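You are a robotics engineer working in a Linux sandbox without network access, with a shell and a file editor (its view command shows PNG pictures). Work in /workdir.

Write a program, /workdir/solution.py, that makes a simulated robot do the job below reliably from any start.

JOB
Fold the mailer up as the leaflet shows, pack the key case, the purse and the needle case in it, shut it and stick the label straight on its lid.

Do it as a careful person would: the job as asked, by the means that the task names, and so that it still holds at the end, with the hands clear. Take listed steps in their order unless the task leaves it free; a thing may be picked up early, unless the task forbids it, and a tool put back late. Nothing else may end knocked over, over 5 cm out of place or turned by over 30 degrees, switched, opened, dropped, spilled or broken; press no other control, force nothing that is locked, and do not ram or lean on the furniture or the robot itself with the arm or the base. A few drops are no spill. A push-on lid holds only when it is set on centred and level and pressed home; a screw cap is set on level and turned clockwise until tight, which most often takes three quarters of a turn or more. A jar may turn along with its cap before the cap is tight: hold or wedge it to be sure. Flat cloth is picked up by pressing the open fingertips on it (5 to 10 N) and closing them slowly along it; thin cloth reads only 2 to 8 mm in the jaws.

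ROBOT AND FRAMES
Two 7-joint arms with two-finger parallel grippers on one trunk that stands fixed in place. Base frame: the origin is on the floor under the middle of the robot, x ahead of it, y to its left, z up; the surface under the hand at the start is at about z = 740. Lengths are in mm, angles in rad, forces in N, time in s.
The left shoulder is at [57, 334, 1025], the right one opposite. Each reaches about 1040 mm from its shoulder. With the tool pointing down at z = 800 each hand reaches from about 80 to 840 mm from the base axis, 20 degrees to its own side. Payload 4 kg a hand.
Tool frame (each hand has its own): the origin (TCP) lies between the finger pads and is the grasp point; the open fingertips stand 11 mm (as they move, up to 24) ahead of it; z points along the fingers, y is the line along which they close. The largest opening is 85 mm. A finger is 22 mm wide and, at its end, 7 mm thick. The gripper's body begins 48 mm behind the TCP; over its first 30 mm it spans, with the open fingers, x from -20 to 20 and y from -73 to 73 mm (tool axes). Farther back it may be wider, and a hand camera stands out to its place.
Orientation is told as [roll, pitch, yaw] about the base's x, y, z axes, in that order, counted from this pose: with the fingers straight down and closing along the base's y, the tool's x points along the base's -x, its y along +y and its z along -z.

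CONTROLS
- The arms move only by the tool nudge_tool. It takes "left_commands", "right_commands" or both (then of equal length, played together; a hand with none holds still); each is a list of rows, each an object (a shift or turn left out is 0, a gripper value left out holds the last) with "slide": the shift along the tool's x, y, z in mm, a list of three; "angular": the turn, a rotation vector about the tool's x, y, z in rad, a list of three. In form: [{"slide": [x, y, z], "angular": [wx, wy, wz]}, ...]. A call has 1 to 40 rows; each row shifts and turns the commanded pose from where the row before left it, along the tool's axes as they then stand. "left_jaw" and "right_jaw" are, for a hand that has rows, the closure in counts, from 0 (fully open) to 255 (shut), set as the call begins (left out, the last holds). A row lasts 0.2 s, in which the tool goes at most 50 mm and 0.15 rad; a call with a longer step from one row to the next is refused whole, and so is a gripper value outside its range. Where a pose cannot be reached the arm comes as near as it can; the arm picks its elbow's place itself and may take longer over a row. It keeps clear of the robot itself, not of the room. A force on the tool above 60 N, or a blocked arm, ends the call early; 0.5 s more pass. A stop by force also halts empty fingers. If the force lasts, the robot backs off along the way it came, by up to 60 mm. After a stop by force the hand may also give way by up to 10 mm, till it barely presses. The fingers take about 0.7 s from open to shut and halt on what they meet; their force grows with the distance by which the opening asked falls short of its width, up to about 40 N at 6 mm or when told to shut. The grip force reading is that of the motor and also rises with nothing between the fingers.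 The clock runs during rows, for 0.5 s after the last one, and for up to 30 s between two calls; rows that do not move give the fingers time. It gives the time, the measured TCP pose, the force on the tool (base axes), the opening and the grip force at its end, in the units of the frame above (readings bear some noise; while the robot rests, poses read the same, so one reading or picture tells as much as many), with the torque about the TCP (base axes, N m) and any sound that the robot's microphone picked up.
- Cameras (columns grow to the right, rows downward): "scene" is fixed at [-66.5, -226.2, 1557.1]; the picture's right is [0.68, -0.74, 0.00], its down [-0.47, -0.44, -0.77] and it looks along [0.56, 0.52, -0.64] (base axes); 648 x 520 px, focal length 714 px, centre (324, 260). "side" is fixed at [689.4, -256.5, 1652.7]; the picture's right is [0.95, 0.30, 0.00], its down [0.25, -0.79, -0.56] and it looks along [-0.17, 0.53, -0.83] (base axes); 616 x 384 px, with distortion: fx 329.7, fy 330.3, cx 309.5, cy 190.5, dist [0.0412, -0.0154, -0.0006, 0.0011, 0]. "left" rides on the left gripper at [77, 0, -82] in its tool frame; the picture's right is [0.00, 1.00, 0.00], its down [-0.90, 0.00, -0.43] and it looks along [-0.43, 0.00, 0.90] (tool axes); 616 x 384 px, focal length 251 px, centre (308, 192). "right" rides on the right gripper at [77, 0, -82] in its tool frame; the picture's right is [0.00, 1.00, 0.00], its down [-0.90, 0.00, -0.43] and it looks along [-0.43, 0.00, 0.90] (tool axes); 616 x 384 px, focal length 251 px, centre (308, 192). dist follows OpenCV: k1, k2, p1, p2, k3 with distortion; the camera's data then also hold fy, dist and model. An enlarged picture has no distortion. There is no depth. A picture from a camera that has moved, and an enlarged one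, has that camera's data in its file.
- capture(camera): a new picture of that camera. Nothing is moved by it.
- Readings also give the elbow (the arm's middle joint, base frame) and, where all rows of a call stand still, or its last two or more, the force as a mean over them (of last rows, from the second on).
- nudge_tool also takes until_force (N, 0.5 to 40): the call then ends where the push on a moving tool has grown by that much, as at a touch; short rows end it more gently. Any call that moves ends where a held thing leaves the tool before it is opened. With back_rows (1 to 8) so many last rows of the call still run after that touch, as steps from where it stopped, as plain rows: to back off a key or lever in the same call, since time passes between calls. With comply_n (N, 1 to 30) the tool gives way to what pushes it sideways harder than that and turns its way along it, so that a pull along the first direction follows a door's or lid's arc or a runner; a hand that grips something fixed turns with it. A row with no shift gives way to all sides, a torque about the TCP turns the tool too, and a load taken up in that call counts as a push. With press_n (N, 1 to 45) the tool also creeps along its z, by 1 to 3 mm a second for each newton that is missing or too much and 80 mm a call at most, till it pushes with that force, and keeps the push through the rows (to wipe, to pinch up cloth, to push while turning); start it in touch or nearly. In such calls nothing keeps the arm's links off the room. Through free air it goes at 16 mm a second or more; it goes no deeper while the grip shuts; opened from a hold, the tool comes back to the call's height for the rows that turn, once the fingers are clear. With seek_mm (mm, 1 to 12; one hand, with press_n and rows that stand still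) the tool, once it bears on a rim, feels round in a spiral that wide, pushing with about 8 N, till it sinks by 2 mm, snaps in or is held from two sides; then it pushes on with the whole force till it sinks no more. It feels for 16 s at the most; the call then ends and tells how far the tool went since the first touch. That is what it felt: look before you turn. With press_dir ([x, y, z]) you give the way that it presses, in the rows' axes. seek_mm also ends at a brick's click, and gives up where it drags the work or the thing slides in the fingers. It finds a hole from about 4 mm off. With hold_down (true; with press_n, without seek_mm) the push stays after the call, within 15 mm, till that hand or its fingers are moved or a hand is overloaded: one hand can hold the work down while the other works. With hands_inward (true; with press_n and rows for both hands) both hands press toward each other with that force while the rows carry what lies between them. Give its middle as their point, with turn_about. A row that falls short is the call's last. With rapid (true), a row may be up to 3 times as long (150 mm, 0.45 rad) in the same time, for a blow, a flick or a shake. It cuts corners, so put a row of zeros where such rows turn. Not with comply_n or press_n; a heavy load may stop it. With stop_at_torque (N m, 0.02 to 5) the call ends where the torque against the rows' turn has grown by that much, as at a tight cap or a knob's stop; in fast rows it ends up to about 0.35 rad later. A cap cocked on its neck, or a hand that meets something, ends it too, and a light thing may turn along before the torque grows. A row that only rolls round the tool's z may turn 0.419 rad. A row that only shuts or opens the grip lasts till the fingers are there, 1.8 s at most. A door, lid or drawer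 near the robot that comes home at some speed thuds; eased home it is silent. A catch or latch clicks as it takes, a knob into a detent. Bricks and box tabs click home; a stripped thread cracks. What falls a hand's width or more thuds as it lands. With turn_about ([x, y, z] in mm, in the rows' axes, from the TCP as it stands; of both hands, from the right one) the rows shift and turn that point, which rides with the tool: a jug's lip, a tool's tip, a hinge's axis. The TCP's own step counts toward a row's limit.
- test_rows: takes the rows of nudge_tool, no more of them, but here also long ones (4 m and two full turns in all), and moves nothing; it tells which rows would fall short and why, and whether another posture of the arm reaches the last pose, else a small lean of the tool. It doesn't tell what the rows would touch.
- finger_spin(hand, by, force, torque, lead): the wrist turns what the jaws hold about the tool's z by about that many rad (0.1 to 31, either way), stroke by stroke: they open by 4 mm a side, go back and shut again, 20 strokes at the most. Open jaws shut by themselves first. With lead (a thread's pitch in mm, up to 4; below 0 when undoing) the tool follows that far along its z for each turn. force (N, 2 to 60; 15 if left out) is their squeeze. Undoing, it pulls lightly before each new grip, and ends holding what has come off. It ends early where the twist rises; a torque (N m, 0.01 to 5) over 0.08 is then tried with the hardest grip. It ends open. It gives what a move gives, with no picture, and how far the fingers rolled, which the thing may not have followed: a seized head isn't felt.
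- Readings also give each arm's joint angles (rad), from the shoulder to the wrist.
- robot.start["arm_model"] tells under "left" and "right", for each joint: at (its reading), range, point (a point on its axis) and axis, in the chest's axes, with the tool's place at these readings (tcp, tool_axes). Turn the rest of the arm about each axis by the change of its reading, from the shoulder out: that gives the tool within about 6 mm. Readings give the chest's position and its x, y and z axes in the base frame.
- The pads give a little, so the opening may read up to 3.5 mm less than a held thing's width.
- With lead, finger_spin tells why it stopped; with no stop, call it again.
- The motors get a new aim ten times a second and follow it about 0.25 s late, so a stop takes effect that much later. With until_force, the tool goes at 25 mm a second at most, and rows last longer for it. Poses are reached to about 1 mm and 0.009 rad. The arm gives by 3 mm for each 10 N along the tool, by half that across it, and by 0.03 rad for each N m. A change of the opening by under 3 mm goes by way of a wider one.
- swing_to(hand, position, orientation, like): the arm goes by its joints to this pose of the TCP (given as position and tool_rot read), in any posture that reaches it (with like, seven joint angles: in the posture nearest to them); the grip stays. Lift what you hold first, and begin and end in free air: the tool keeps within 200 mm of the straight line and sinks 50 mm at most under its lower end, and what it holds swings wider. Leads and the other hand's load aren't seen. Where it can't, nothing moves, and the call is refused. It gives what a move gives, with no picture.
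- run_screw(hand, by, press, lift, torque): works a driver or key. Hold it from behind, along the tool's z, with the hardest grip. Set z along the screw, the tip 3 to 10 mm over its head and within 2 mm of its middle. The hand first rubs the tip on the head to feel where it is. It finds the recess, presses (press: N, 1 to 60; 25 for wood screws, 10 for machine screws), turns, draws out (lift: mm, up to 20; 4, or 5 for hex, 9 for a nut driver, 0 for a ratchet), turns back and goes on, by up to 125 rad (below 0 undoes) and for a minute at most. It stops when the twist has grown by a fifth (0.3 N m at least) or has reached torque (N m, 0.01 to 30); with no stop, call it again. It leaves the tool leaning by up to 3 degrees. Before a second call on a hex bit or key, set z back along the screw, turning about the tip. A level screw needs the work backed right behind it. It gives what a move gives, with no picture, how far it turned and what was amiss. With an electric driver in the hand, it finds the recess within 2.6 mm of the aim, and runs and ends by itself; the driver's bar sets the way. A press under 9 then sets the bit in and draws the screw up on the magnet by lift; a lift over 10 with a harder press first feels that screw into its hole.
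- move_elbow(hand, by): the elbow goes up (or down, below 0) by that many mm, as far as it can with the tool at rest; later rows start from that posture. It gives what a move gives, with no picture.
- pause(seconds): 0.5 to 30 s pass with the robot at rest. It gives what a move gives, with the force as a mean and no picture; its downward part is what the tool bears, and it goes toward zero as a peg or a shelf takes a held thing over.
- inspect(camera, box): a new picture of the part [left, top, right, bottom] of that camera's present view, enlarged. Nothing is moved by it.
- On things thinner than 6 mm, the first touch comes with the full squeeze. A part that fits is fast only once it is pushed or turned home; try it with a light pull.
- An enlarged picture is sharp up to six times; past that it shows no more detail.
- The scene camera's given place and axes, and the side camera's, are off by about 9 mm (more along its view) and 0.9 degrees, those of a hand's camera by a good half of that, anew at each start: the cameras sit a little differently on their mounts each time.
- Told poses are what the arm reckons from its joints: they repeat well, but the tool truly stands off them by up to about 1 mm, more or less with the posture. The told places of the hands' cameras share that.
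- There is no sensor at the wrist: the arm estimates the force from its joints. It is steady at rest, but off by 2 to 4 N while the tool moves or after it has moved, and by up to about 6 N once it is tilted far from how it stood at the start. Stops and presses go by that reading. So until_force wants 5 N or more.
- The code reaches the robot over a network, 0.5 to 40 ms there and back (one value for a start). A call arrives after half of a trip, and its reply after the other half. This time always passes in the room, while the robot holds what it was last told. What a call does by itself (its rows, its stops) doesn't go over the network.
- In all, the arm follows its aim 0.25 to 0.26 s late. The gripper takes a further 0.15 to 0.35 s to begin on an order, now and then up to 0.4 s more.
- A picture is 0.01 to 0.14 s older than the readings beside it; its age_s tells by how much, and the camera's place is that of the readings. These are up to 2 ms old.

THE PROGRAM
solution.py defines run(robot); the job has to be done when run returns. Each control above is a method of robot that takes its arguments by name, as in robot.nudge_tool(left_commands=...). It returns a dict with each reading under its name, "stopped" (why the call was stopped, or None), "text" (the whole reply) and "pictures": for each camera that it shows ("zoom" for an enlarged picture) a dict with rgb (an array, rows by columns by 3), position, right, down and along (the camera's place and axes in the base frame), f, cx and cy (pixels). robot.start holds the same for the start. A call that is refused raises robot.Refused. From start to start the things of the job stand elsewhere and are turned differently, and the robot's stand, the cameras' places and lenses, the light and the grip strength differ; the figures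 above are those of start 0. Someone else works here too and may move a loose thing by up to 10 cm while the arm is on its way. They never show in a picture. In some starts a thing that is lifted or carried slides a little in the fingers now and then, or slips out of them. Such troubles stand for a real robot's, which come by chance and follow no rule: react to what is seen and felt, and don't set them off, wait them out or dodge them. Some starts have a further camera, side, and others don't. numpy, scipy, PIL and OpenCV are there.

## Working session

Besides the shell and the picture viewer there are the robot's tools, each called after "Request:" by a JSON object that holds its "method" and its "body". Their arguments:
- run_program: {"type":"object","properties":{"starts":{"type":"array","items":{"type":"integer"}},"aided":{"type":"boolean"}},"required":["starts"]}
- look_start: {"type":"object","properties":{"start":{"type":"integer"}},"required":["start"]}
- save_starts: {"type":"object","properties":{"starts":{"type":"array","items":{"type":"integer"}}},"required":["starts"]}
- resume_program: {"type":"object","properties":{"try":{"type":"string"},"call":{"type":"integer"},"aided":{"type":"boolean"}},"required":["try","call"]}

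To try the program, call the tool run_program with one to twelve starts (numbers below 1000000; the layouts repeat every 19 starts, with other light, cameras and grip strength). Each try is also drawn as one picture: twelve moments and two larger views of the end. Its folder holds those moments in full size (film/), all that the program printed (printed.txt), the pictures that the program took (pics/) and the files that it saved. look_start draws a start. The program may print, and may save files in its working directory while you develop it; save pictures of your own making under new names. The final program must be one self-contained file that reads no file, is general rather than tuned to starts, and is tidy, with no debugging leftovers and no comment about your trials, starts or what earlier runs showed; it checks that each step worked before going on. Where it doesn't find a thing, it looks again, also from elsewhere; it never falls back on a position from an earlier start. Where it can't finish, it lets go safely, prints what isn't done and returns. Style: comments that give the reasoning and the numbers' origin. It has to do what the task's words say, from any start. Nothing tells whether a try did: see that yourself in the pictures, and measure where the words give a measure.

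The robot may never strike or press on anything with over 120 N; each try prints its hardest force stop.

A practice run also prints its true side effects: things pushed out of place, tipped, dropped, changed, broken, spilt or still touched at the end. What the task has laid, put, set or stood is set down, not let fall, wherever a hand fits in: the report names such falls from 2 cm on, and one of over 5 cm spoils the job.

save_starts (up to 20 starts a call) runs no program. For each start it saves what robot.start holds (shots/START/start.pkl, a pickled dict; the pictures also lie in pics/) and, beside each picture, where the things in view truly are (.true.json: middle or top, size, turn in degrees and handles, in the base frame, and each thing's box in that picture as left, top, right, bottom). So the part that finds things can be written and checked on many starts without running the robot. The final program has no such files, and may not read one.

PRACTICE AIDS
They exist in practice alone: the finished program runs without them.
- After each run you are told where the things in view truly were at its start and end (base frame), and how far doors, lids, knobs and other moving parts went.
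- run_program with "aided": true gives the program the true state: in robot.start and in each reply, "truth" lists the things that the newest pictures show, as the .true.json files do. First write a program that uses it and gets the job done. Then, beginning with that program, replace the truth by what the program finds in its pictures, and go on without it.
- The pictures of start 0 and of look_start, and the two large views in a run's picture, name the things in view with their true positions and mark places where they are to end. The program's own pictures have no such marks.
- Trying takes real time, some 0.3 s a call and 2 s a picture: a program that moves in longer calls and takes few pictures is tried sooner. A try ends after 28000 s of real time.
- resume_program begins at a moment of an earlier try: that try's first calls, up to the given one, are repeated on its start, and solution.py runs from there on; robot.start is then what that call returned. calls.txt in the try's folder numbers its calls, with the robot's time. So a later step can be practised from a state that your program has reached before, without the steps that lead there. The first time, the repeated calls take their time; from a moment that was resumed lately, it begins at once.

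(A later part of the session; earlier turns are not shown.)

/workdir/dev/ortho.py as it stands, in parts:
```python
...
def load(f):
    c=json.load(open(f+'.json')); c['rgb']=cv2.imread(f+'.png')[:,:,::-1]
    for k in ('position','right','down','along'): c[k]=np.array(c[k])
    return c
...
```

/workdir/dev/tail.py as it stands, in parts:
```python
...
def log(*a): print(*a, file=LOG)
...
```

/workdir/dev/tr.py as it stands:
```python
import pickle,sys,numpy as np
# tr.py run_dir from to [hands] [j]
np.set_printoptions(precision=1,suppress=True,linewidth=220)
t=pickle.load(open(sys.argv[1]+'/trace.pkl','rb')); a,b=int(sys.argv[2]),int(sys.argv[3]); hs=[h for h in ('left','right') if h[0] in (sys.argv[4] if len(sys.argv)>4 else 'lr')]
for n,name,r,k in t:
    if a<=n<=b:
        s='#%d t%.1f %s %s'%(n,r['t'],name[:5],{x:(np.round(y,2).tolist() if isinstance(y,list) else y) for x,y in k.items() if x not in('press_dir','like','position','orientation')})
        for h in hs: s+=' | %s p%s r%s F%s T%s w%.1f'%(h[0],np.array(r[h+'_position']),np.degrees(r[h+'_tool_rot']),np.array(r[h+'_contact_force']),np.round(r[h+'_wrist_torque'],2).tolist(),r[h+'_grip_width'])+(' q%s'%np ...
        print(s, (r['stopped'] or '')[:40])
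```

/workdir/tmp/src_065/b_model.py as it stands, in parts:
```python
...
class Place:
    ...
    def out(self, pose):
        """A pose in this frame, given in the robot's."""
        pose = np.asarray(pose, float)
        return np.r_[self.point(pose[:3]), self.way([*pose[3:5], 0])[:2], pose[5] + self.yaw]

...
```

```bash
cd /workdir; for s in 36 33 19 21; do echo "##### $s"; grep -v "^  #.*test of" runs/067_start$s/log.txt | cut -c1-170 | awk '/== wings/{p=1} p||/BAD|STOP|short|limit|REFUSED/' | tail -32; done
```

```text
##### 36
#43 t69 make_room blank at [440 333] -100 err [ 6.1 -1.3] -0.2 | <<< BAD
#52 t84 make_room blank at [430 337] -101 err [ 7.2 -1. ] 0.1 | <<< BAD
#64 t101 make_room blank at [428 339] -102 err [ 4.5 -0.9] -0.1 | <<< BAD
#73 t114 make_room blank at [426 340] -103 err [ 4.5 -1.3] 0.1 | <<< BAD
#85 t130 make_room blank at [425 340] -103 err [ 4.7 -1.2] -0.2 | <<< BAD
#97 t145 make_room blank at [424 340] -104 err [ 4.9 -0.6] 0.6 | <<< BAD
#106 t160 make_room blank at [424 341] -104 err [ 6.4 -1.1] 0.5 | <<< BAD
#115 t175 make_room blank at [424 341] -104 err [ 4.4 -0.7] 0.4 | <<< BAD
#124 t188 make_room blank at [428 344] -104 err [ 6.5 -1.1] -0.3 | <<< BAD
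#152 t244 raise_lid look at [435 350] -104 err [5.8 1.2] 0.0 | <<< BAD
#179 t311 raise_lid measure at [435 357] -105 err [3.6 2.1] 0.0 back=51(54) lid=3(1) flap=10(11) | <<< BAD
#191 t340 back_wall measure at [434 358] -105 err [ 5.7 -2.7] 0.5 back=85(84) lid=-0(1) flap=11(11) | rbe 0(-8) <<< BAD
#206 t378 ear_left_back measure at [435 360] -105 err [ 0.8 -1.2] 0.0 lbe=79(88) back=85(80) | <<< BAD
#212 t395 ear_left_front measure at [435 360] -105 err [-3.5 -0.7] 0.2 lfe=78(87) front=81(80) | <<< BAD
  #270 STOP stopped in row 9 (right hand): the held thing left the tool; the commanded pose is now the measured one
  #271 STOP stopped in row 8 (right hand): the held thing left the tool; the commanded pose is now the measured one
  #272 STOP stopped in row 9 (right hand): the held thing left the tool; the commanded pose is now the measured one
#290 t566 side_walls look at [484 249] -94 err [3.2 4.4] 1.8 | <<< BAD
#297 t575 side_wall_left look at [484 250] -94 err [ 4.6 -0. ] 0.2 | <<< BAD
#305 t589 side_wall_left measure at [485 250] -94 err [5.3 1.3] 1.0 li=14(14) | <<< BAD
  #319 STOP stopped in row 3 (left hand): the held thing left the tool; the commanded pose is now the measured one
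== wings #387 t721 real 1112
#407 t772 wings measure at [604 295] -93 err [4.3 0.3] 0.1 lid=37(35) back=87(nan) | <<< BAD
== shut #407 t772 real 1203
#411 t776 shut look at [604 296] -93 err [4.5 0.3] 0.4 back=87(87) lid=36(35) | <<< BAD
#419 t800 shut measure at [604 296] -93 err [0.4 0.3] -0.1 flap=99(nan) lid=31(28) | 
  #421 STOP stopped in row 28 (right hand): the held thing left the tool; the commanded pose is now the measured one
  #422 STOP stopped in row 4 (left hand): the held thing left the tool; the commanded pose is now the measured one
  #426 STOP stopped in row 3 (left hand): the held thing left the tool; the commanded pose is now the measured one
#434 t832 shut measure at [635 301] -106 err [ 14.4 -19.1] 13.7 lid=90(70) | flap 88(-16) <<< BAD
FAILED #434 t832 shut the lid did not stay shut ['shut:1590']
{'front': 85.4, 'back': 86.9, 'lid': 70.5, 'flap': -16.1, 'lo': 89.6, 'lt': 88.2, 'li': 86.4, 'lfe': 89.5, 'lbe': 89.5, 'lw': 88.5, 'ro': 90.3, 'rt': 89.8, 'ri': 89.9, 'r
##### 33
  #226 STOP stopped in row 6 (right hand): the held thing left the tool; the commanded pose is now the measured one
  #227 STOP stopped in row 6 (right hand): the held thing left the tool; the commanded pose is now the measured one
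  #228 STOP stopped in row 6 (right hand): the held thing left the tool; the commanded pose is now the measured one
  #229 STOP stopped in row 6 (right hand): the held thing left the tool; the commanded pose is now the measured one
  #230 STOP stopped in row 6 (right hand): the held thing left the tool; the commanded pose is now the measured one
  #231 STOP stopped in row 6 (right hand): the held thing left the tool; the commanded pose is now the measured one
  #232 STOP stopped in row 6 (right hand): the held thing left the tool; the commanded pose is now the measured one
  #233 STOP stopped in row 7 (right hand): the held thing left the tool; the commanded pose is now the measured one
  #234 STOP stopped in row 6 (right hand): the held thing left the tool; the commanded pose is now the measured one
  #235 STOP stopped in row 6 (right hand): the held thing left the tool; the commanded pose is now the measured one
  #236 STOP stopped in row 6 (right hand): the held thing left the tool; the commanded pose is now the measured one
  #237 STOP stopped in row 6 (right hand): the held thing left the tool; the commanded pose is now the measured one
  #238 STOP stopped in row 7 (right hand): the held thing left the tool; the commanded pose is now the measured one
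  #239 STOP stopped in row 7 (right hand): the held thing left the tool; the commanded pose is now the measured one
  #240 STOP stopped in row 7 (right hand): the held thing left the tool; the commanded pose is now the measured one
  #241 STOP stopped in row 7 (right hand): the held thing left the tool; the commanded pose is now the measured one
  #242 STOP stopped in row 6 (right hand): the held thing left the tool; the commanded pose is now the measured one
  #243 STOP stopped in row 7 (right hand): the held thing left the tool; the commanded pose is now the measured one
  #244 STOP stopped in row 7 (right hand): the held thing left the tool; the commanded pose is now the measured one
  #245 STOP stopped in row 7 (right hand): the held thing left the tool; the commanded pose is now the measured one
  #246 STOP stopped in row 7 (right hand): the held thing left the tool; the commanded pose is now the measured one
  #292 STOP stopped in row 4 (left hand): the held thing left the tool; the commanded pose is now the measured one
== wings #360 t695 real 1063
#380 t747 wings measure at [602 235] -93 err [-0.6  1.1] 0.3 lid=28(29) back=88(nan) | 
== shut #380 t747 real 1153
#384 t752 shut look at [602 235] -93 err [-0.5  1.1] 0.1 back=88(86) lid=27(28) | 
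#392 t776 shut measure at [602 235] -92 err [-0.5  1.8] -0.1 flap=2(4) lid=27(23) | 
#400 t799 shut measure at [603 236] -92 err [-0.5  1.5] -0.2 flap=3(4) lid=27(23) | 
#408 t822 shut measure at [603 236] -92 err [-0.2  1.5] -0.0 flap=0(4) lid=26(23) | 
FAILED #408 t822 shut the flap would not fold ['shut:1576', 'crease_flap:1557', 'attempts:21']
{'front': 85.6, 'back': 86.2, 'lid': 23.4, 'flap': 3.7, 'lo': 89.6, 'lt': 92.8, 'li': 86.6, 'lfe': 89.5, 'lbe': 89.5, 'lw': 55.4, 'ro': 90.3, 'rt': 90.7, 'ri': 88.6, 'rfe
  #415 STOP stopped in row 3 (right hand): the held thing left the tool; the commanded pose is now the measured one
##### 19
#82 t117 front_wall look at [442 257] -88 err [3.6 0.3] -0.2 | <<< BAD
  #83 limit left [0.21, 0.54, -0.01, 2.53, 0.06, 0.07, -0.31]
  #90 limit left [0.18, 0.53, -0.01, 2.52, 0.08, 0.09, -0.28]
#131 t231 raise_lid measure at [451 264] -90 err [ 3.9 -0.8] 0.2 back=48(53) lid=2(1) flap=10(10) | <<< BAD
#164 t313 ear_left_front measure at [452 265] -90 err [0.6 2.6] -0.1 lfe=70(84) front=84(81) | rbe 0(-9) <<< BAD
#211 t427 side_wall_right measure at [453 265] -90 err [-0.7  0.6] 0.1 ro=35(nan) ri=17(38) | <<< BAD
  #215 STOP stopped in row 4 (right hand): the held thing left the tool; the commanded pose is now the measured one
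  #221 STOP stopped in row 4 (right hand): the held thing left the tool; the commanded pose is now the measured one
#248 t488 side_wall_left look at [499 231] -94 err [3.1 1.7] 0.6 | <<< BAD
== wings #337 t629 real 979
#357 t676 wings measure at [602 234] -93 err [3.5 2.4] -0.3 lid=24(27) back=89(nan) | <<< BAD
== shut #357 t676 real 1056
#361 t680 shut look at [602 234] -93 err [4.  2.5] -0.3 back=89(87) lid=29(27) | <<< BAD
#369 t703 shut measure at [603 234] -93 err [0.1 0. ] -0.2 flap=1(5) lid=26(23) | 
#377 t727 shut measure at [603 235] -93 err [1.4 1.8] -0.0 flap=2(10) lid=26(24) | 
#385 t750 shut measure at [603 235] -93 err [1.7 2. ] -0.1 flap=0(8) lid=27(24) | 
FAILED #385 t750 shut the flap would not fold ['shut:1576', 'crease_flap:1557', 'attempts:21']
{'front': 85.7, 'back': 84.9, 'lid': 23.7, 'flap': 7.6, 'lo': 89.6, 'lt': 92.6, 'li': 86.7, 'lfe': 89.5, 'lbe': 89.5, 'lw': 81.8, 'ro': 90.3, 'rt': 91.8, 'ri': 87.6, 'rfe
##### 21
#149 t294 ear_left_back measure at [464 290] -91 err [ 2.1 -0.6] -0.5 lbe=66(86) back=80(82) | rbe 0(-10) <<< BAD
#209 t442 side_wall_right measure at [465 290] -91 err [-0.9  0.7] -0.3 ro=35(nan) ri=17(38) | lfe 94(87) <<< BAD
  #214 STOP stopped in row 4 (right hand): the held thing left the tool; the commanded pose is now the measured one
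  #215 STOP stopped in row 2 (right hand): the held thing left the tool; the commanded pose is now the measured one
#262 t544 side_wall_left measure at [500 232] -94 err [1.1 0.9] 0.0 lo=29(nan) li=21(35) | <<< BAD
  #270 STOP stopped in row 4 (left hand): the held thing left the tool; the commanded pose is now the measured one
== wings #340 t674 real 1032
  #351 limit left [0.15, 0.6, 0.26, 2.52, 0.26, -0.87, -0.3]
#360 t724 wings measure at [602 235] -94 err [2.2 1. ] -0.1 lid=31(33) back=90(nan) | 
== shut #360 t724 real 1114
#364 t728 shut look at [602 235] -94 err [2.4 1.5] -0.0 back=90(88) lid=31(33) | 
#372 t752 shut measure at [602 236] -94 err [2.7 1.5] -0.3 flap=96(6) lid=35(21) | rw 87(74) <<< BAD
#380 t777 shut measure at [602 236] -94 err [0.7 1.6] 0.1 flap=11(10) lid=19(23) | 
#388 t801 shut measure at [603 237] -94 err [2.2 1.9] -0.0 flap=13(10) lid=18(23) | 
FAILED #388 t801 shut the flap would not fold ['shut:1576', 'crease_flap:1557', 'attempts:21']
{'front': 85.7, 'back': 84.9, 'lid': 23.0, 'flap': 10.3, 'lo': 89.6, 'lt': 92.9, 'li': 86.4, 'lfe': 89.5, 'lbe': 89.5, 'lw': 86.2, 'ro': 90.3, 'rt': 92.0, 'ri': 87.4, 'rf
  #395 STOP stopped in row 3 (right hand): the held thing left the tool; the commanded pose is now the measured one
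```

```bash
cd /workdir
grep -n "make_room\|drag to" runs/067_start29/log.txt | head -12 | cut -c1-150; python dev/tr.py runs/067_start29 56 66 lr | cut -c1-220; grep -n "def let_go" -A8 tmp/src_065/f_job.py; cat dev/mont.py | head -30
```

```text
8:== make_room #10 t11 real 20
9:#13 t17 make_room blank at [451 184] -98 err [1.4 0.5] 0.2 | 
11:#29 t46 make_room blank at [451 184] -98 err [1.6 0.6] 0.2 | 
12:drag to [453. 285.] -94 B [500. 230.] -94.0 C [600. 235.]
13:#38 t60 make_room blank at [448 229] -95 err [1.  0.2] -0.0 | 
14:drag to [453. 285.] -94 B [500. 230.] -94.0 C [600. 235.]
15:#47 t74 make_room blank at [448 243] -96 err [2.  0.8] 0.5 | 
16:drag to [453. 285.] -94 B [500. 230.] -94.0 C [600. 235.]
17:#56 t86 make_room blank at [450 250] -96 err [1.8 0.4] 0.1 | 
18:drag to [453. 285.] -94 B [500. 230.] -94.0 C [600. 235.]
19:#65 t99 make_room blank at [449 260] -96 err [1.7 0.7] 0.5 | 
20:drag to [453. 285.] -94 B [500. 230.] -94.0 C [600. 235.]
#57 t89.7 nudge {'left_jaw': 255, 'right_jaw': 255} | l p[550.6 407.7 864.6] r[  0.   -0.2 174.2] F[-1.1 -0.8 -0.3] T[0.16, -0.14, 0.1] w0.0 | r p[347.7  88.8 865.7] r[ -0.1  -0.3 174.2] F[-0.8 -0.5  0.3] T[-0.01, -0.2, 
#58 t90.9 nudge {} | l p[550.9 407.9 777. ] r[  0.   -0.2 174.3] F[-0.9 -0.1 -0.1] T[0.11, -0.1, 0.04] w0.0 | r p[348.4  88.9 774.9] r[  0.   -0.1 174.2] F[-0.3 -0.3  0.7] T[0.02, -0.21, 0.23] w0.0 
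#59 t91.8 nudge {} | l p[550.6 408.1 766. ] r[  0.   -0.2 174.2] F[-1.1 -0.3  0.8] T[0.11, -0.13, 0.04] w0.0 | r p[348.6  89.3 764.1] r[ -0.1   0.  174.2] F[0.4 0.  0.8] T[-0.07, -0.01, 0.31] w0.0 
#60 t93.2 nudge {} | l p[539.2 439.7 766.2] r[  0.1   0.  176.1] F[-0.6 -1.8 -0.1] T[0.23, -0.04, -0.02] w0.0 | r p[366.3 129.6 766.5] r[  0.3   0.  176. ] F[-0.8 -2.8  5.9] T[-0.1, -0.08, 0.1] w0.0 
#61 t94.1 nudge {} | l p[546.8 446.3 766.7] r[  0.    0.  176.1] F[-0.6 -2.   0.2] T[0.28, 0.08, 0.03] w0.0 | r p[359.3 124.2 766.6] r[  0.    0.1 176.1] F[0.5 0.2 2.6] T[0.03, 0.06, 0.2] w0.0 
#62 t96.0 nudge {} | l p[546.3 446.7 864. ] r[  0.    0.  176.1] F[ 1.1 -1.8  2.3] T[0.3, 0.24, -0.13] w0.0 | r p[358.8 124.7 862.7] r[  0.1   0.  176. ] F[-0.8 -0.7 -0.6] T[0.0, -0.24, 0.05] w0.0 
#63 t97.8 nudge {'left_jaw': 255} | l p[ 533.6  285.9 1032.5] r[   0.1   25.1 -179.6] F[-1.8 -1.1  0.7] T[0.2, 0.08, 0.02] w0.0 | r p[ 450.   -59.7 1033.3] r[  -0.1    0.  -179.9] F[-1.1  0.8 -0.5] T[-0.23, -0.06, 0.22] 
#64 t98.8 pause {'seconds': 0.5} | l p[ 533.6  285.7 1032.1] r[   0.    24.9 -179.7] F[-2.  -0.5 -1. ] T[0.12, -0.05, -0.03] w0.0 | r p[ 449.9  -59.2 1032.6] r[   0.1    0.  -180. ] F[-0.8  0.9  0. ] T[-0.21, -0.14, 0.17
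#66 t102.2 nudge {'left_jaw': 255, 'right_jaw': 255} | l p[549.3 419.3 864.6] r[  0.2  -0.2 174.6] F[-0.9 -0.1 -1.3] T[-0.08, -0.13, -0.09] w0.0 | r p[348.8  99.2 862.9] r[  0.3   0.  174.6] F[-0.4 -1.   0.2] T[0.03, -0.
55:    def let_go(self):
56-        hand, _ = self.holder
57-        self.holder = None
58-        self.arms.aim[hand] = self.arms.pose(hand)
59-        here = self.where(hand)
60-        self.go(hand, [raised(here, 25)], speed=60, wait=1)
61-        self.go(hand, [raised(here, max(25, 135 - here[2]))])
62-
63-    def park(self, hand, spin=None):
import sys
from PIL import Image
# mont.py out cols scale files...
out,cols,sc=sys.argv[1],int(sys.argv[2]),float(sys.argv[3]); ims=[Image.open(f).convert('RGB') for f in sys.argv[4:]]
ims=[i.resize((int(i.width*sc),int(i.height*sc)),Image.LANCZOS) for i in ims]
w=max(i.width for i in ims); h=max(i.height for i in ims)
W=Image.new('RGB',(w*cols,h*((len(ims)+cols-1)//cols)))
for k,i in enumerate(ims): W.paste(i,((k%cols)*w,(k//cols)*h))
W.save(out)
```

```bash
cd /workdir; grep -n "make_room\|edge" runs/067_start26/log.txt | head -6 | cut -c1-150; python dev/tr.py runs/067_start26 30 62 lr | grep -v "pause\|jaw" | sed 's/T\[[^]]*\]//g; s/nudge {}//' | cut -c1-200; python dev/tr.py runs/067_start29 31 35 lr | sed 's/T\[[^]]*\]//g; s/nudge {}//' | cut -c1-200; ls runs/067_start26/film
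```

```text
7:edge 308.0 mounts [-2.2 -1.5 -4.2 -0.4  0.1  0.1] [ -1.6  -2.4 -14.1   0.2  -0.6   0.2]
8:== make_room #10 t11 real 17
9:#13 t18 make_room blank at [446 264] 30 err [ 0.  -0.4] -0.0 | 
11:#29 t45 make_room blank at [446 264] 30 err [-0.1 -0.2] -0.0 | 
13:#38 t63 make_room blank at [430 267] 12 err [ 0.  -0.6] 0.0 | 
15:#47 t80 make_room blank at [424 261] 6 err [ 0.1 -0.4] -0.0 | 
#31 t51.6  | l p[402.2 545.3 776.7] r[   0.1    0.1 -149.9] F[ 2.1  0.3 -1. ]  w0.0 | r p[334.8 107.5 776.4] r[   0.3    0.  -150.2] F[-0.3  0.   0.9]  w0.0 
#32 t52.6  | l p[402.3 545.2 764.9] r[   0.1    0.  -149.9] F[ 1.8  0.4 -1.2]  w0.0 | r p[335.5 106.6 764.7] r[   0.3    0.  -150.2] F[0.1 0.3 1.8]  w0.0 
#33 t56.3  | l p[557.9 506.1 764.6] r[  0.   -0.3 171.2] F[ 0.9 -0.5  0.6]  w0.0 | r p[249.9 223.1 765.3] r[  0.4   0.1 170.7] F[ 0.1 -0.5  0.7]  w0.0 
#34 t57.4  | l p[566.1 512.1 766.7] r[  0.1  -0.2 171.3] F[ 0.3 -0.7 -0.3]  w0.0 | r p[242.4 217.9 766.6] r[  0.3   0.  170.8] F[ 0.9 -0.5  0.2]  w0.0 
#35 t58.5  | l p[565.3 512.5 864.7] r[  0.    0.2 170.8] F[ 0.4 -0.3 -1.6]  w0.0 | r p[242.1 217.4 864.4] r[  0.3   0.1 170.7] F[ 0.6  0.8 -0.1]  w0.0 
#40 t69.1  | l p[474.2 547.7 776.3] r[   0.2    0.  -167.7] F[-1.  -2.   0.5]  w0.0 | r p[278.2 151.2 777.3] r[   0.1   -0.1 -167.4] F[-0.7  0.3  0.6]  w0.0 
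#41 t70.0  | l p[473.5 548.  765.1] r[   0.2    0.  -167.6] F[ 0.  -1.5  0.5]  w0.0 | r p[277.3 150.6 764.9] r[   0.1   -0.1 -167.4] F[-0.4 -0.4  0.9]  w0.0 
#42 t72.5  | l p[559.2 501.7 764.6] r[  0.1  -0.3 169. ] F[ 0.1 -0.4  1.3]  w0.0 | r p[241.4 229.9 765.5] r[  0.2   0.2 168.8] F[ 0.3 -0.4  1. ]  w0.0 
#43 t73.5  | l p[567.3 508.1 766.6] r[  0.1  -0.2 169.1] F[ 0.  -0.5  0.7]  w0.0 | r p[233.3 224.4 766.8] r[  0.1   0.2 168.8] F[0.2 0.  1.4]  w0.0 
#44 t75.4  | l p[567.2 508.2 863.6] r[  0.1  -0.2 169.1] F[ 0.3 -0.8  0.1]  w0.0 | r p[233.4 224.2 863.5] r[  0.2   0.2 168.8] F[-0.7  0.6  0.3]  w0.0 
#49 t85.6  | l p[501.  535.3 776.4] r[   0.2   -0.2 -174.5] F[1.2 0.2 0.9]  w0.0 | r p[259.4 164.2 777.1] r[   0.2    0.  -174.4] F[ 0.5 -0.9  1.2]  w0.0 
#50 t86.6  | l p[500.6 534.6 764.6] r[   0.2   -0.2 -174.5] F[ 0.  -0.1  1.6]  w0.0 | r p[259.3 163.9 765.7] r[   0.1    0.  -174.4] F[-0.7 -1.4  1.5]  w0.0 
#51 t88.7  | l p[561.1 497.3 765.5] r[  0.1  -0.3 169.3] F[-1.1  0.1  0.1]  w0.0 | r p[245.3 223.3 765.7] r[  0.2   0.1 169.3] F[ 0.  -0.1  1.2]  w0.0 
#52 t89.6  | l p[568.8 503.5 766.4] r[  0.1  -0.3 169.4] F[ 0.2 -0.2 -1.1]  w0.0 | r p[237.5 217.5 766.7] r[  0.2   0.  169.3] F[0.5 0.6 1. ]  w0.0 
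#53 t91.5  | l p[569.3 503.3 864. ] r[  0.    0.  169.4] F[-0.2 -0.6  0.1]  w0.0 | r p[237.6 218.2 864.3] r[  0.2   0.  169.3] F[ 0.8  0.  -0.3]  w0.0 
#58 t101.6  | l p[505.3 532.9 775.7] r[   0.    -0.1 -175.6] F[ 0.2 -1.2 -0.4]  w0.0 | r p[256.9 164.3 777.3] r[   0.2   -0.2 -175.3] F[ 0.4 -0.7 -0.3]  w0.0 
#59 t102.5  | l p[505.  533.  764.4] r[   0.    -0.2 -175.5] F[ 0.1 -0.8  0.6]  w0.0 | r p[256.7 164.3 766.3] r[   0.2   -0.2 -175.3] F[ 0.4 -0.8  0.1]  w0.0 
#60 t104.5  | l p[563.2 493.7 764.1] r[  0.   -0.2 168.5] F[-1.7  0.  -1.4]  w0.0 | r p[244.  223.4 765.3] r[  0.3  -0.1 168.6] F[-0.9 -1.6  1.1]  w0.0 
#61 t105.4  | l p[572.  499.2 765.2] r[  0.   -0.1 168.5] F[-1.2 -1.4 -1. ]  w0.0 | r p[236.3 218.2 767.2] r[  0.2  -0.2 168.7] F[0.  0.  1.1]  w0.0 
#62 t107.3  | l p[572.  499.4 862.9] r[  0.   -0.1 168.6] F[ 0.2 -1.1 -0.4]  w0.0 | r p[236.2 218.6 865.6] r[  0.2  -0.1 168.6] F[ 0.1 -0.2  0.7]  w0.0 
#31 t50.4  | l p[557.1 339.3 776. ] r[  0.3   0.1 172.7] F[-0.8  0.7  1.3]  w0.0 | r p[343.9  26.7 776.3] r[  0.1  -0.4 172.5] F[0.3 0.4 0.8]  w0.0 
#32 t51.3  | l p[556.9 339.7 764.3] r[  0.3   0.1 172.6] F[-0.8 -1.2  2.2]  w0.0 | r p[344.2  26.9 765.5] r[  0.1  -0.4 172.5] F[-0.6 -0.8  1.1]  w0.0 
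#33 t54.6  | l p[539.5 440.1 764.1] r[  0.   -0.1 176. ] F[-0.2 -0.7 -0.5]  w0.0 | r p[363.6 132.7 766.8] r[ -0.2  -0.5 176. ] F[-1.3  0.9  2.8]  w0.0 
#34 t55.6  | l p[546.6 446.6 765.8] r[  0.   -0.1 176. ] F[-1.  -2.2  0.6]  w0.0 | r p[357.1 124.4 766.7] r[ -0.1  -0.3 176.1] F[0.4 0.6 1.1]  w0.0 
#35 t56.9  | l p[546.5 445.9 864.4] r[  0.   0. 176.] F[ 0.6  0.2 -1. ]  w0.0 | r p[358.4 124.2 864.9] r[ -0.1  -0.2 176.1] F[ 0.1  0.4 -0.7]  w0.0 
00_0s.png
01_23s.png
02_44s.png
03_56s.png
04_73s.png
05_90s.png
06_107s.png
07_133s.png
08_157s.png
09_175s.png
10_206s.png
11_228s.png
```

```bash
cd /workdir; python dev/tr.py runs/067_start22 145 164 lr | grep -v "pause" | sed 's/T\[[^]]*\]//g; s/nudge {}//' | cut -c1-250; python - <<'E'
import pickle
for n,name,r,k in pickle.load(open('runs/067_start22/trace.pkl','rb')):
    if n in (151,152): print(n,r['left_elbow'],r['right_elbow'],r['left_joint angles'],r['right_joint angles']); 
    if n==152: print(r['text'][:900])
E
```

```text
#145 t226.2 nudge {'press_n': 32, 'hold_down': True, 'right_jaw': 255} | l p[337.2 421.8 964.8] r[ -0.1   0.  164. ] F[1.9 1.2 0.4]  w0.0 | r p[451.9 286.1 763.2] r[-41.1   0.4 164.3] F[-3.4 -2.6 19.9]  w0.0 
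#146 t228.1  | l p[311.9 367.4 894. ] r[ -0.1   0.  164. ] F[0.5 0.4 0.4]  w0.0 | r p[451.9 286.1 763.1] r[-41.4   0.4 164.3] F[-5.4 -7.3 30.8]  w0.0 
#149 t232.7  | l p[293.2 375.9 764.1] r[  0.   -0.2 164. ] F[-0.6  1.6  3. ]  w0.0 | r p[452.  286.3 763.1] r[-41.5   0.4 164.3] F[-5.5 -6.6 31.3]  w0.0 
#150 t234.2  | l p[300.2 373.9 764.2] r[  0.   -1.  164.3] F[-10.8   6.5   6.3]  w0.0 | r p[452.1 286.3 763.1] r[-41.5   0.5 164.3] F[-5.4 -6.7 30.2]  w0.0 
#151 t237.2  | l p[303.5 372.8 773.5] r[  0.1  -1.1 164.2] F[-8.3  6.3 -2.4]  w0.0 | r p[454.5 286.8 763.4] r[-41.7   0.6 164.2] F[-4.1 -6.4 31.2]  w0.0 
#152 t238.2  | l p[306.4 373.3 774.7] r[  0.1  -1.6 164.2] F[ 1.3  0.4 -0.1]  w0.0 | r p[456.8 286.5 763.8] r[-41.8   0.8 164.1] F[1.7 1.4 1.1]  w0.0 stopped in row 3 (right hand): the force
#153 t239.5 nudge {'press_n': 32, 'hold_down': True, 'right_jaw': 255} | l p[305.8 372.8 775.2] r[  0.1  -1.6 164.2] F[ 1.2  0.3 -0.3]  w0.0 | r p[456.7 288.6 763.2] r[-42.8   1.  164.3] F[-4.4 -7.6 29.1]  w0.0 
#154 t242.4  | l p[321.9 367.3 801.9] r[  0.1   0.1 164.2] F[ 0.7 -1.6 -0.5]  w0.0 | r p[456.8 288.8 763.2] r[-42.9   1.  164.3] F[-4.3 -8.1 31.5]  w0.0 
#155 t243.8  | l p[291.7 379.1 816.9] r[  0.1   0.2 164.2] F[ 1.2 -1.4  0.2]  w0.0 | r p[456.9 288.9 763.2] r[-43.    1.  164.3] F[-4.9 -8.  31.5]  w0.0 
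#158 t247.2  | l p[297.1 375.2 763.9] r[  0.1   0.  164.2] F[ 1.7 -0.1  2.3]  w0.0 | r p[457.  289.1 763.2] r[-43.    1.  164.3] F[-4.6 -7.7 31.8]  w0.0 
#159 t248.7  | l p[307.2 372.9 763.9] r[  0.   -0.5 164.5] F[-6.9  5.8  4. ]  w0.0 | r p[457.3 289.1 763.2] r[-43.    1.  164.3] F[-4.1 -7.5 31.7]  w0.0 
#160 t251.7  | l p[309.  372.5 773.7] r[  0.1  -0.9 164.5] F[-8.4  6.5 -2.1]  w0.0 | r p[458.5 289.3 763.2] r[-43.1   1.1 164.3] F[-3.7 -7.2 30.5]  w0.0 
#161 t254.8  | l p[320.  369.2 801.1] r[  0.2  -1.  164.4] F[-10.4   5.3   2.4]  w0.0 | r p[460.3 289.7 763.2] r[-43.2   1.2 164.1] F[-2.  -5.8 30.8]  w0.0 
#162 t256.2  | l p[295.6 378.  816.8] r[  0.1   0.2 164.2] F[ 2.6 -0.1 -1. ]  w0.0 | r p[460.3 289.7 763.2] r[-43.2   1.2 164.1] F[-2.1 -5.2 30.4]  w0.0 
151 [263.7, 345.9, 1392.1] [379.9, -133.1, 1214.8] [-0.051, 0.506, 0.157, 2.482, -0.365, 0.192, 0.824] [0.569, 1.11, -0.586, 1.501, -1.213, -0.14, 0.304]
152 [264.2, 342.0, 1393.0] [382.0, -136.2, 1214.0] [-0.03, 0.504, 0.178, 2.466, -0.353, 0.22, 0.81] [0.56, 1.112, -0.597, 1.503, -1.196, -0.148, 0.293]
t: 238.2
left_position: [306.4, 373.3, 774.7]
left_tool_rot: [0.002, -0.028, 2.866]
left_contact_force: [1.3, 0.4, -0.1]
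left_wrist_torque: [-0.06, 0.18, 0.07]
left_grip_width: 0.0
left_grasp_force: 20.8
left_joint angles: [-0.03, 0.504, 0.178, 2.466, -0.353, 0.22, 0.81]
left_elbow: [264.2, 342.0, 1393.0]
right_position: [456.8, 286.5, 763.8]
right_tool_rot: [-0.729, 0.014, 2.864]
right_contact_force: [1.7, 1.4, 1.1]
right_wrist_torque: [-0.12, 0.23, 0.07]
right_grip_width: 0.0
right_grasp_force: 29.1
right_joint angles: [0.56, 1.112, -0.597, 1.503, -1.196, -0.148, 0.293]
right_elbow: [382.0, -136.2, 1214.0]
left joints allow a turn about the tool's z of: [4.014, -4.887]
chest position: [0.0, 0.0, 1024.6]
chest axes: [[1.0, 0.0, 0.0], [0.0, 1.0, 0.0], [0.0, 0.0, 1.0]]
stops so far: 1, the hardest at 60 N
stopped in row 3 (right hand): the force on the tool passed its limit at 60 N (the r
```

```bash
cd /workdir; python - <<'E'
import pickle
for s,ns in ((29,(132,133,134,136)),(24,(97,98,99)),(22,(192,193,194)),(21,range(103,112))):
  for n,name,r,k in pickle.load(open('runs/067_start%d/trace.pkl'%s,'rb')):
    if n in ns: print(s,n,'L',r['left_position'],r['left_elbow'],'R',r['right_position'],r['right_elbow'],r['right_joint angles'])
E
grep -n "raise_lid" runs/067_start21/log.txt | cut -c1-100
```

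```text
29 132 L [711.0, 261.9, 803.7] [419.1, 175.0, 1179.1] R [608.5, 265.2, 766.2] [234.2, 17.0, 1189.0] [1.122, 1.162, 0.534, 1.173, -0.925, 0.291, -0.332]
29 133 L [711.1, 261.9, 803.7] [418.9, 175.1, 1180.2] R [608.0, 264.3, 767.2] [229.0, 20.1, 1185.9] [1.138, 1.168, 0.572, 1.157, -0.908, 0.335, -0.372]
29 134 L [711.4, 261.9, 803.7] [418.9, 175.1, 1180.2] R [597.4, 254.8, 805.0] [213.9, 11.0, 1217.8] [1.164, 1.086, 0.597, 1.22, -0.876, 0.37, -0.382]
29 136 L [711.5, 262.0, 803.7] [418.9, 175.1, 1180.2] R [597.4, 254.8, 808.3] [212.8, 10.1, 1220.0] [1.166, 1.08, 0.6, 1.222, -0.874, 0.375, -0.384]
24 97 L [698.5, 308.2, 805.0] [421.1, 190.9, 1191.0] R [595.0, 317.3, 767.3] [205.9, 44.9, 1146.9] [1.218, 1.265, 0.693, 0.955, -0.714, 0.461, -0.77]
24 98 L [699.9, 308.1, 805.0] [420.1, 191.0, 1192.2] R [578.4, 304.3, 832.4] [183.2, 32.0, 1201.0] [1.26, 1.129, 0.709, 1.056, -0.675, 0.506, -0.757]
24 99 L [699.9, 308.1, 805.0] [420.1, 191.0, 1192.2] R [578.6, 304.3, 832.2] [183.9, 32.0, 1199.9] [1.26, 1.131, 0.71, 1.054, -0.675, 0.508, -0.759]
22 192 L [679.7, 244.2, 804.2] [396.1, 189.0, 1235.8] R [575.7, 268.6, 767.9] [172.0, 47.9, 1173.0] [1.299, 1.203, 0.731, 1.169, -0.726, 0.391, -0.846]
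22 193 L [679.5, 245.2, 804.2] [395.9, 190.1, 1236.1] R [549.3, 254.9, 889.3] [130.0, 16.0, 1254.0] [1.393, 0.984, 0.824, 1.272, -0.637, 0.511, -0.866]
22 194 L [679.5, 245.3, 804.2] [395.9, 190.1, 1236.1] R [544.1, 249.9, 890.4] [130.0, 12.1, 1260.1] [1.391, 0.967, 0.813, 1.292, -0.639, 0.515, -0.855]
21 104 L [738.9, 277.0, 835.3] [435.1, 320.1, 1215.2] R [608.1, 274.7, 766.6] [247.0, 7.8, 1190.1] [1.08, 1.159, 0.471, 1.147, -0.915, 0.291, -0.255]
21 105 L [727.9, 278.7, 759.7] [443.0, 319.0, 1199.0] R [608.1, 274.8, 766.6] [247.0, 7.8, 1190.1] [1.08, 1.159, 0.469, 1.147, -0.915, 0.291, -0.255]
21 106 L [695.6, 280.0, 798.0] [415.9, 321.9, 1248.9] R [608.2, 274.8, 766.6] [247.9, 7.9, 1189.9] [1.08, 1.159, 0.469, 1.147, -0.915, 0.291, -0.255]
21 107 L [712.0, 279.4, 804.4] [427.0, 320.1, 1230.9] R [608.5, 274.9, 766.6] [248.1, 9.0, 1190.1] [1.08, 1.161, 0.471, 1.145, -0.913, 0.293, -0.255]
21 108 L [712.1, 279.4, 804.4] [427.0, 320.1, 1230.9] R [608.1, 274.3, 767.6] [243.1, 11.9, 1187.9] [1.096, 1.164, 0.508, 1.131, -0.895, 0.335, -0.295]
21 109 L [712.8, 279.9, 804.6] [427.0, 320.1, 1230.9] R [582.7, 252.2, 886.9] [198.0, -19.9, 1272.9] [1.173, 0.93, 0.597, 1.267, -0.805, 0.445, -0.351]
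21 110 L [713.0, 279.8, 804.6] [426.2, 320.9, 1232.1] R [445.5, 41.5, 934.3] [174.1, -115.1, 1367.9] [1.114, 0.607, 0.693, 1.529, -0.593, 1.091, -0.297]
21 111 L [713.4, 279.8, 804.6] [426.2, 320.9, 1232.1] R [446.6, 41.3, 933.5] [436.9, -326.9, 1212.2] [0.04, 1.126, -1.597, 1.473, 1.127, 1.459, 1.578]
27:#95 t159 raise_lid look at [461 286] -91 err [1.7 1.9] -0.1 | 
28:#103 t173 raise_lid measure at [461 287] -91 err [1.3 1.9] -0.1 flap=15(16) | 
29:#122 t224 raise_lid measure at [464 287] -91 err [ 0.9 -2.3] -0.2 back=48(53) lid=2(1) flap=10(10
```

```bash
cd /workdir; cat dev/kin.py
```

```text
import numpy as np,pickle,json,glob
from scipy.spatial.transform import Rotation as Rot
R0=np.diag([-1.,1,-1])
def rv(w):
    t=np.linalg.norm(w)
    if t<1e-12: return np.eye(3)
    k=w/t; K=np.array([[0,-k[2],k[1]],[k[2],0,-k[0]],[-k[1],k[0],0]]); return np.eye(3)+np.sin(t)*K+(1-np.cos(t))*K@K
class Arm:
    def __init__(s,m,chest):
        s.q0=np.array(m['at']); s.pt=np.array(m['point'])+chest; s.ax=np.array(m['axis']); s.ax/=np.linalg.norm(s.ax,axis=1)[:,None]
        s.tcp=np.array(m['tcp'])+chest; s.R=Rot.from_matrix(np.array(m['tool_axes']).T).as_matrix(); s.lim=np.array(m['range']); s.q=s.q0.copy()
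    def fk(s,q):
        R=np.eye(3); t=np.zeros(3); P=[];A=[]
        for i in range(7):
            p=R@s.pt[i]+t; a=R@s.ax[i]; P.append(p);A.append(a)
            Q=rv(a*(q[i]-s.q0[i])); R=Q@R; t=Q@(t-p)+p
        return R@s.tcp+t,R@s.R,np.array(P),np.array(A)
    def ik(s,p,R,q=None,it=30):
        q=(s.q if q is None else q).copy()
        for k in range(it):
            x,Q,P,A=s.fk(q); e=np.r_[(p-x)/300,Rot.from_matrix(R@Q.T).as_rotvec()]
            if np.abs(e).max()<2e-4 and k>2: break
            J=np.vstack([np.cross(A,x-P).T/300,A.T]); free=np.ones(7)
            for _ in range(3):
                Jf=J*free; Ji=Jf.T@np.linalg.inv(Jf@Jf.T+1e-4*np.eye(6)); n=np.zeros(7); n[2]=-.1*q[2] if k<3 else 0
                dq=Ji@e+(np.eye(7)-Ji@Jf)@(n*free); dq*=min(1,.3/np.abs(dq).max().clip(1e-9))
                bad=((q+dq<s.lim[:,0])&(q<=s.lim[:,0]+1e-6))|((q+dq>s.lim[:,1])&(q>=s.lim[:,1]-1e-6))
                if not (bad&(free>0)).any(): break
                free[bad]=0
            q=np.clip(q+dq*free,s.lim[:,0],s.lim[:,1])
        x,Q,P,A=s.fk(q); return q,np.linalg.norm(p-x),Rot.from_matrix(R@Q.T).magnitude()
def hand_boxes(w):
    "centre, half size, rotation in the tool frame for opening w"
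    I=np.eye(3); y=w/2+5.5; s=(y-13.2+12.4)/66.6; tip=24-66.6*(1-np.sqrt(1-min(((w/2-1.5+13.2-0)/66.6),.99)**2))*0
    tip=24-13*(w/85)**2.2; B=[]
    for g in(-1,1):
        B.append(([0,g*(w/2+3.2),tip-18.5],[11,3.2,18.5],I)); B.append(([0,g*(w/2+9.5),tip-24],[7,3.2,17.5],I))
        def link(a,b,hx,hy):
            a=np.array([0,g*a[0],a[1]]);b=np.array([0,g*b[0],b[1]]); z=b-a; L=np.linalg.norm(z); z=z/L; x=np.array([1.,0,0]); B.append(((a+b)/2,[hx,hy,L/2+hy*.8],np.stack([x,np.cross(z,x),z],1)))
        f=w/85
        link((w/2+6,tip-44),(w/2+25,tip-51),13,6.5)
        link((w/2+25,tip-51),(54+8*f,-64-24*f),14,6.5)
        link((w/2+6+4,tip-44-14*(1-f)-8*f),(13,-77),19.5,5.5)
    B+=[([0,0,-78],[12,40,28],I),([0,0,-140],[36,36,36],I),([-42.5,0,-103],[11.5,17,19],I),([81,0,-100],[13,14,13],rv(np.array([0,-.44,0]))),([54,0,-120],[20,6,5],rv(np.array([0,-.44,0]))),([56,0,-153],[22,45,13],I),([0,0,-245],[42,42,70],I)]
    return [(np.array(c,float),np.array(h,float),R) for c,h,R in B]
_G=np.array([[a,b,c] for a in(-1,0,1) for b in(-1,0,1) for c in(-1,-.5,0,.5,1)])
def hand_pts(w): return np.vstack([c+(_G*h)@R.T for c,h,R in hand_boxes(w)])
def hand_dist(P,p,R,w):
    L=(P-p)@R; d=1e9
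    for c,h,Q in hand_boxes(w): d=min(d,np.linalg.norm(np.maximum(np.abs((L-c)@Q)-h,0),axis=1).min())
    return d
class Refused(Exception): pass
class Fake:
    "kinematics only"
    Refused=Refused
    def __init__(s,n):
        s.start=pickle.load(open(f'/workdir/shots/{n}/start.pkl','rb')); T={}
        for f in glob.glob(f'/workdir/shots/{n}/pics/*.true.json'):
            for t in json.load(open(f))['things']: T[t['name']]=t
        s.start['truth']=list(T.values()); s.H=('left','right'); s.t=0; s.n=0
        s.arm={h:Arm(s.start['arm_model'][h],np.array(s.start['chest position'])) for h in s.H}
        s.cmd={h:s.arm[h].fk(s.arm[h].q)[:2] for h in s.H}; s.w={h:85. for h in s.H}
    def reply(s):
        r={'stopped':None,'text':'','t':s.t,'truth':s.start['truth'],'pictures':dict(s.start['pictures'],zoom=s.start['pictures']['scene'])}
        for h in s.H:
            p,R=s.cmd[h]; r.update({h+'_position':list(p),h+'_tool_rot':list(Rot.from_matrix(R@R0.T).as_euler('xyz')),h+'_contact_force':[0,0,0],h+'_grip_width':s.w[h],h+'_joint angles':list(s.arm[h].q),h+'_wrist_torque':[0,0,0],h+'_grasp_force':0})
        return r
    def nudge_tool(s,**k):
        s.n+=1; bad={}; dm=1e9
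        for h in s.H:
            if h+'_jaw' in k and h+'_commands' in k: s.w[h]=max(0,85.3-.336*k[h+'_jaw'])
        N=len(k.get('left_commands') or k.get('right_commands'))
        for i in range(N):
            for h in s.H:
                if h+'_commands' not in k: continue
                r=k[h+'_commands'][i]; p,R=s.cmd[h]; p=p+R@np.array(r.get('slide',[0,0,0.])); R=R@rv(np.array(r.get('angular',[0,0,0.]),float)); s.cmd[h]=p,R
                a=s.arm[h]; a.q,e,g=a.ik(p,R)
                if (e>2 or g>.02) and h not in bad: bad[h]=(i,round(e),round(g,2),np.round(a.q,2))
            p,R=s.cmd['left']; dm=min(dm,hand_dist(p+hand_pts(s.w['left'])@R.T,*s.cmd['right'],s.w['right']))
        if bad: print('!! call',s.n,'short',bad)
        if dm<20: print('!! call',s.n,'hands %.0f mm apart'%dm)
        s.t+=.2*N+.5; return s.reply()
    def pause(s,seconds): s.t+=seconds; return s.reply()
    def capture(s,camera): return s.reply()
    def inspect(s,camera,box): return s.reply()
```

```bash
cd /workdir; cat > dev/elb.py <<'E'
import pickle,sys,numpy as np,re
np.set_printoptions(precision=2,suppress=True)
run=sys.argv[1]; a,b=map(int,sys.argv[2:4]); last={}
S={'left':np.array([60,327,1025.]),'right':np.array([60,-327,1025.])}
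from scipy.spatial.transform import Rotation as Ro
def swivel(h,r):
    R=Ro.from_euler('xyz',r[h+'_tool_rot']).as_matrix()@np.diag([-1.,1,-1]); w=np.array(r[h+'_position'])-307*R[:,2]-S[h]; w/=np.linalg.norm(w)
    e=np.array(r[h+'_elbow'])-S[h]; side=np.cross([0,0,1],w); side/=np.linalg.norm(side); up=np.cross(w,side)
    return np.degrees(np.arctan2(e@side,e@up))
marks={int(m[2]):m[1] for m in re.finditer(r'== (\w+) #(\d+)',open(run+'/log.txt').read())}; out=[]
for n,name,r,k in pickle.load(open(run+'/trace.pkl','rb')):
    if not a<=n<=b: continue
    for m in list(marks):
        if m<n: out.append('\n'+marks.pop(m)+':')
    for h in S:
        s=swivel(h,r)
        if abs(s-last.get(h,0))>12: out.append('#%d %s%+.0f'%(n,h[0],s)+(str(np.array(r[h+'_joint angles'])[4:]) if len(sys.argv)>4 else '')); last[h]=s
print(*out)
E
for s in 29 24 22; do echo "## $s"; python dev/elb.py runs/067_start$s 0 500 j | grep -v "^survey\|^make"; done; for s in 21 36; do echo "## $s"; python dev/elb.py runs/067_start$s 0 500; done
```

```text
## 29

front_wall: #93 l-3[-0.05  1.    0.33] #94 r-3[-1.26  0.45  0.26] #101 l-16[-0.92  0.36  1.  ] 
back_wall: #115 r+16[-0.86  0.18 -0.2 ] #116 l-38[-0.71  1.38  0.27] #117 r+29[-0.91  0.36 -0.37] #143 r-30[ 1.04  0.75 -1.61]
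## 24

front_wall: #58 r-4[-1.1   0.35 -0.05] #71 l-22[-0.67  0.66  0.94] 
back_wall: #79 r+25[-0.65  0.29 -0.62] #80 l-35[-0.68  1.32  0.43] #93 l-49[-0.88  1.45 -1.09]
## 22

front_wall: #144 r-17[-1.38  0.05  0.29] #146 r-31[-1.23 -0.13  0.31] #173 r-4[-1.21  0.26 -0.02] 
back_wall: #174 r+31[-0.67  0.29 -0.76] #188 l-30[-0.59  1.31 -1.15]
## 21

survey: #6 r+18 
make_room: #14 l+14 
front_wall: #69 r-3 
back_wall: #90 r+12 #92 r+26 #111 r-76 #124 r-18 
ears: #139 l-12 #141 r+8 #159 r-58 #161 l+21 #170 r-77 #171 r-63 #176 r-83 #179 r-19 
side_walls: #182 r+4 #204 r-41 #206 r-23 #210 r-48 #212 r-33 #229 l+63 #237 r-3 #257 l+78 #265 l+21 #267 l+7 #270 l-18 #277 l-4 
pack_all: #282 l-25 #284 l+10 #299 l-2 #311 l+12 #319 l-8 
wings: #342 l+37 #344 r-55 #347 l+14 #348 l-7 #348 r-20 #356 r-42 #357 r+8 
shut:
## 36

survey: #6 r+20 
make_room: #91 l+12 
front_wall: #126 r+2 
back_wall: #147 r+35 #161 l-5 #168 r-65 #169 r-51 #175 l+9 #181 r-9 
ears: #196 l-42 #198 r+49 #201 l-18 #216 r-60 #218 l+20 #227 r-72 #236 r-35 
side_walls: #239 r+9 #254 r-34 #256 r-20 #260 r-38 #262 r+49 #280 l+55 #286 r+21 #287 r+50 #298 l+43 #306 l+67 #314 l+17 #316 l+5 #320 l-7 
pack_all: #331 l+25 #333 l+10 #338 l+38 #345 l+14 #346 l-8 #353 l+14 #355 l+51 #362 l+11 #363 l-4 #370 l+10 #372 l-17 #379 l+13 #380 l-4 #387 l+11 
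wings: #389 l+72 #391 r-44 #394 l+42 #395 r-11 #400 l-9 #403 r-33 #404 r+18 
shut: #416 l+10 #417 l-17 #420 l-40 #432 l-14
```

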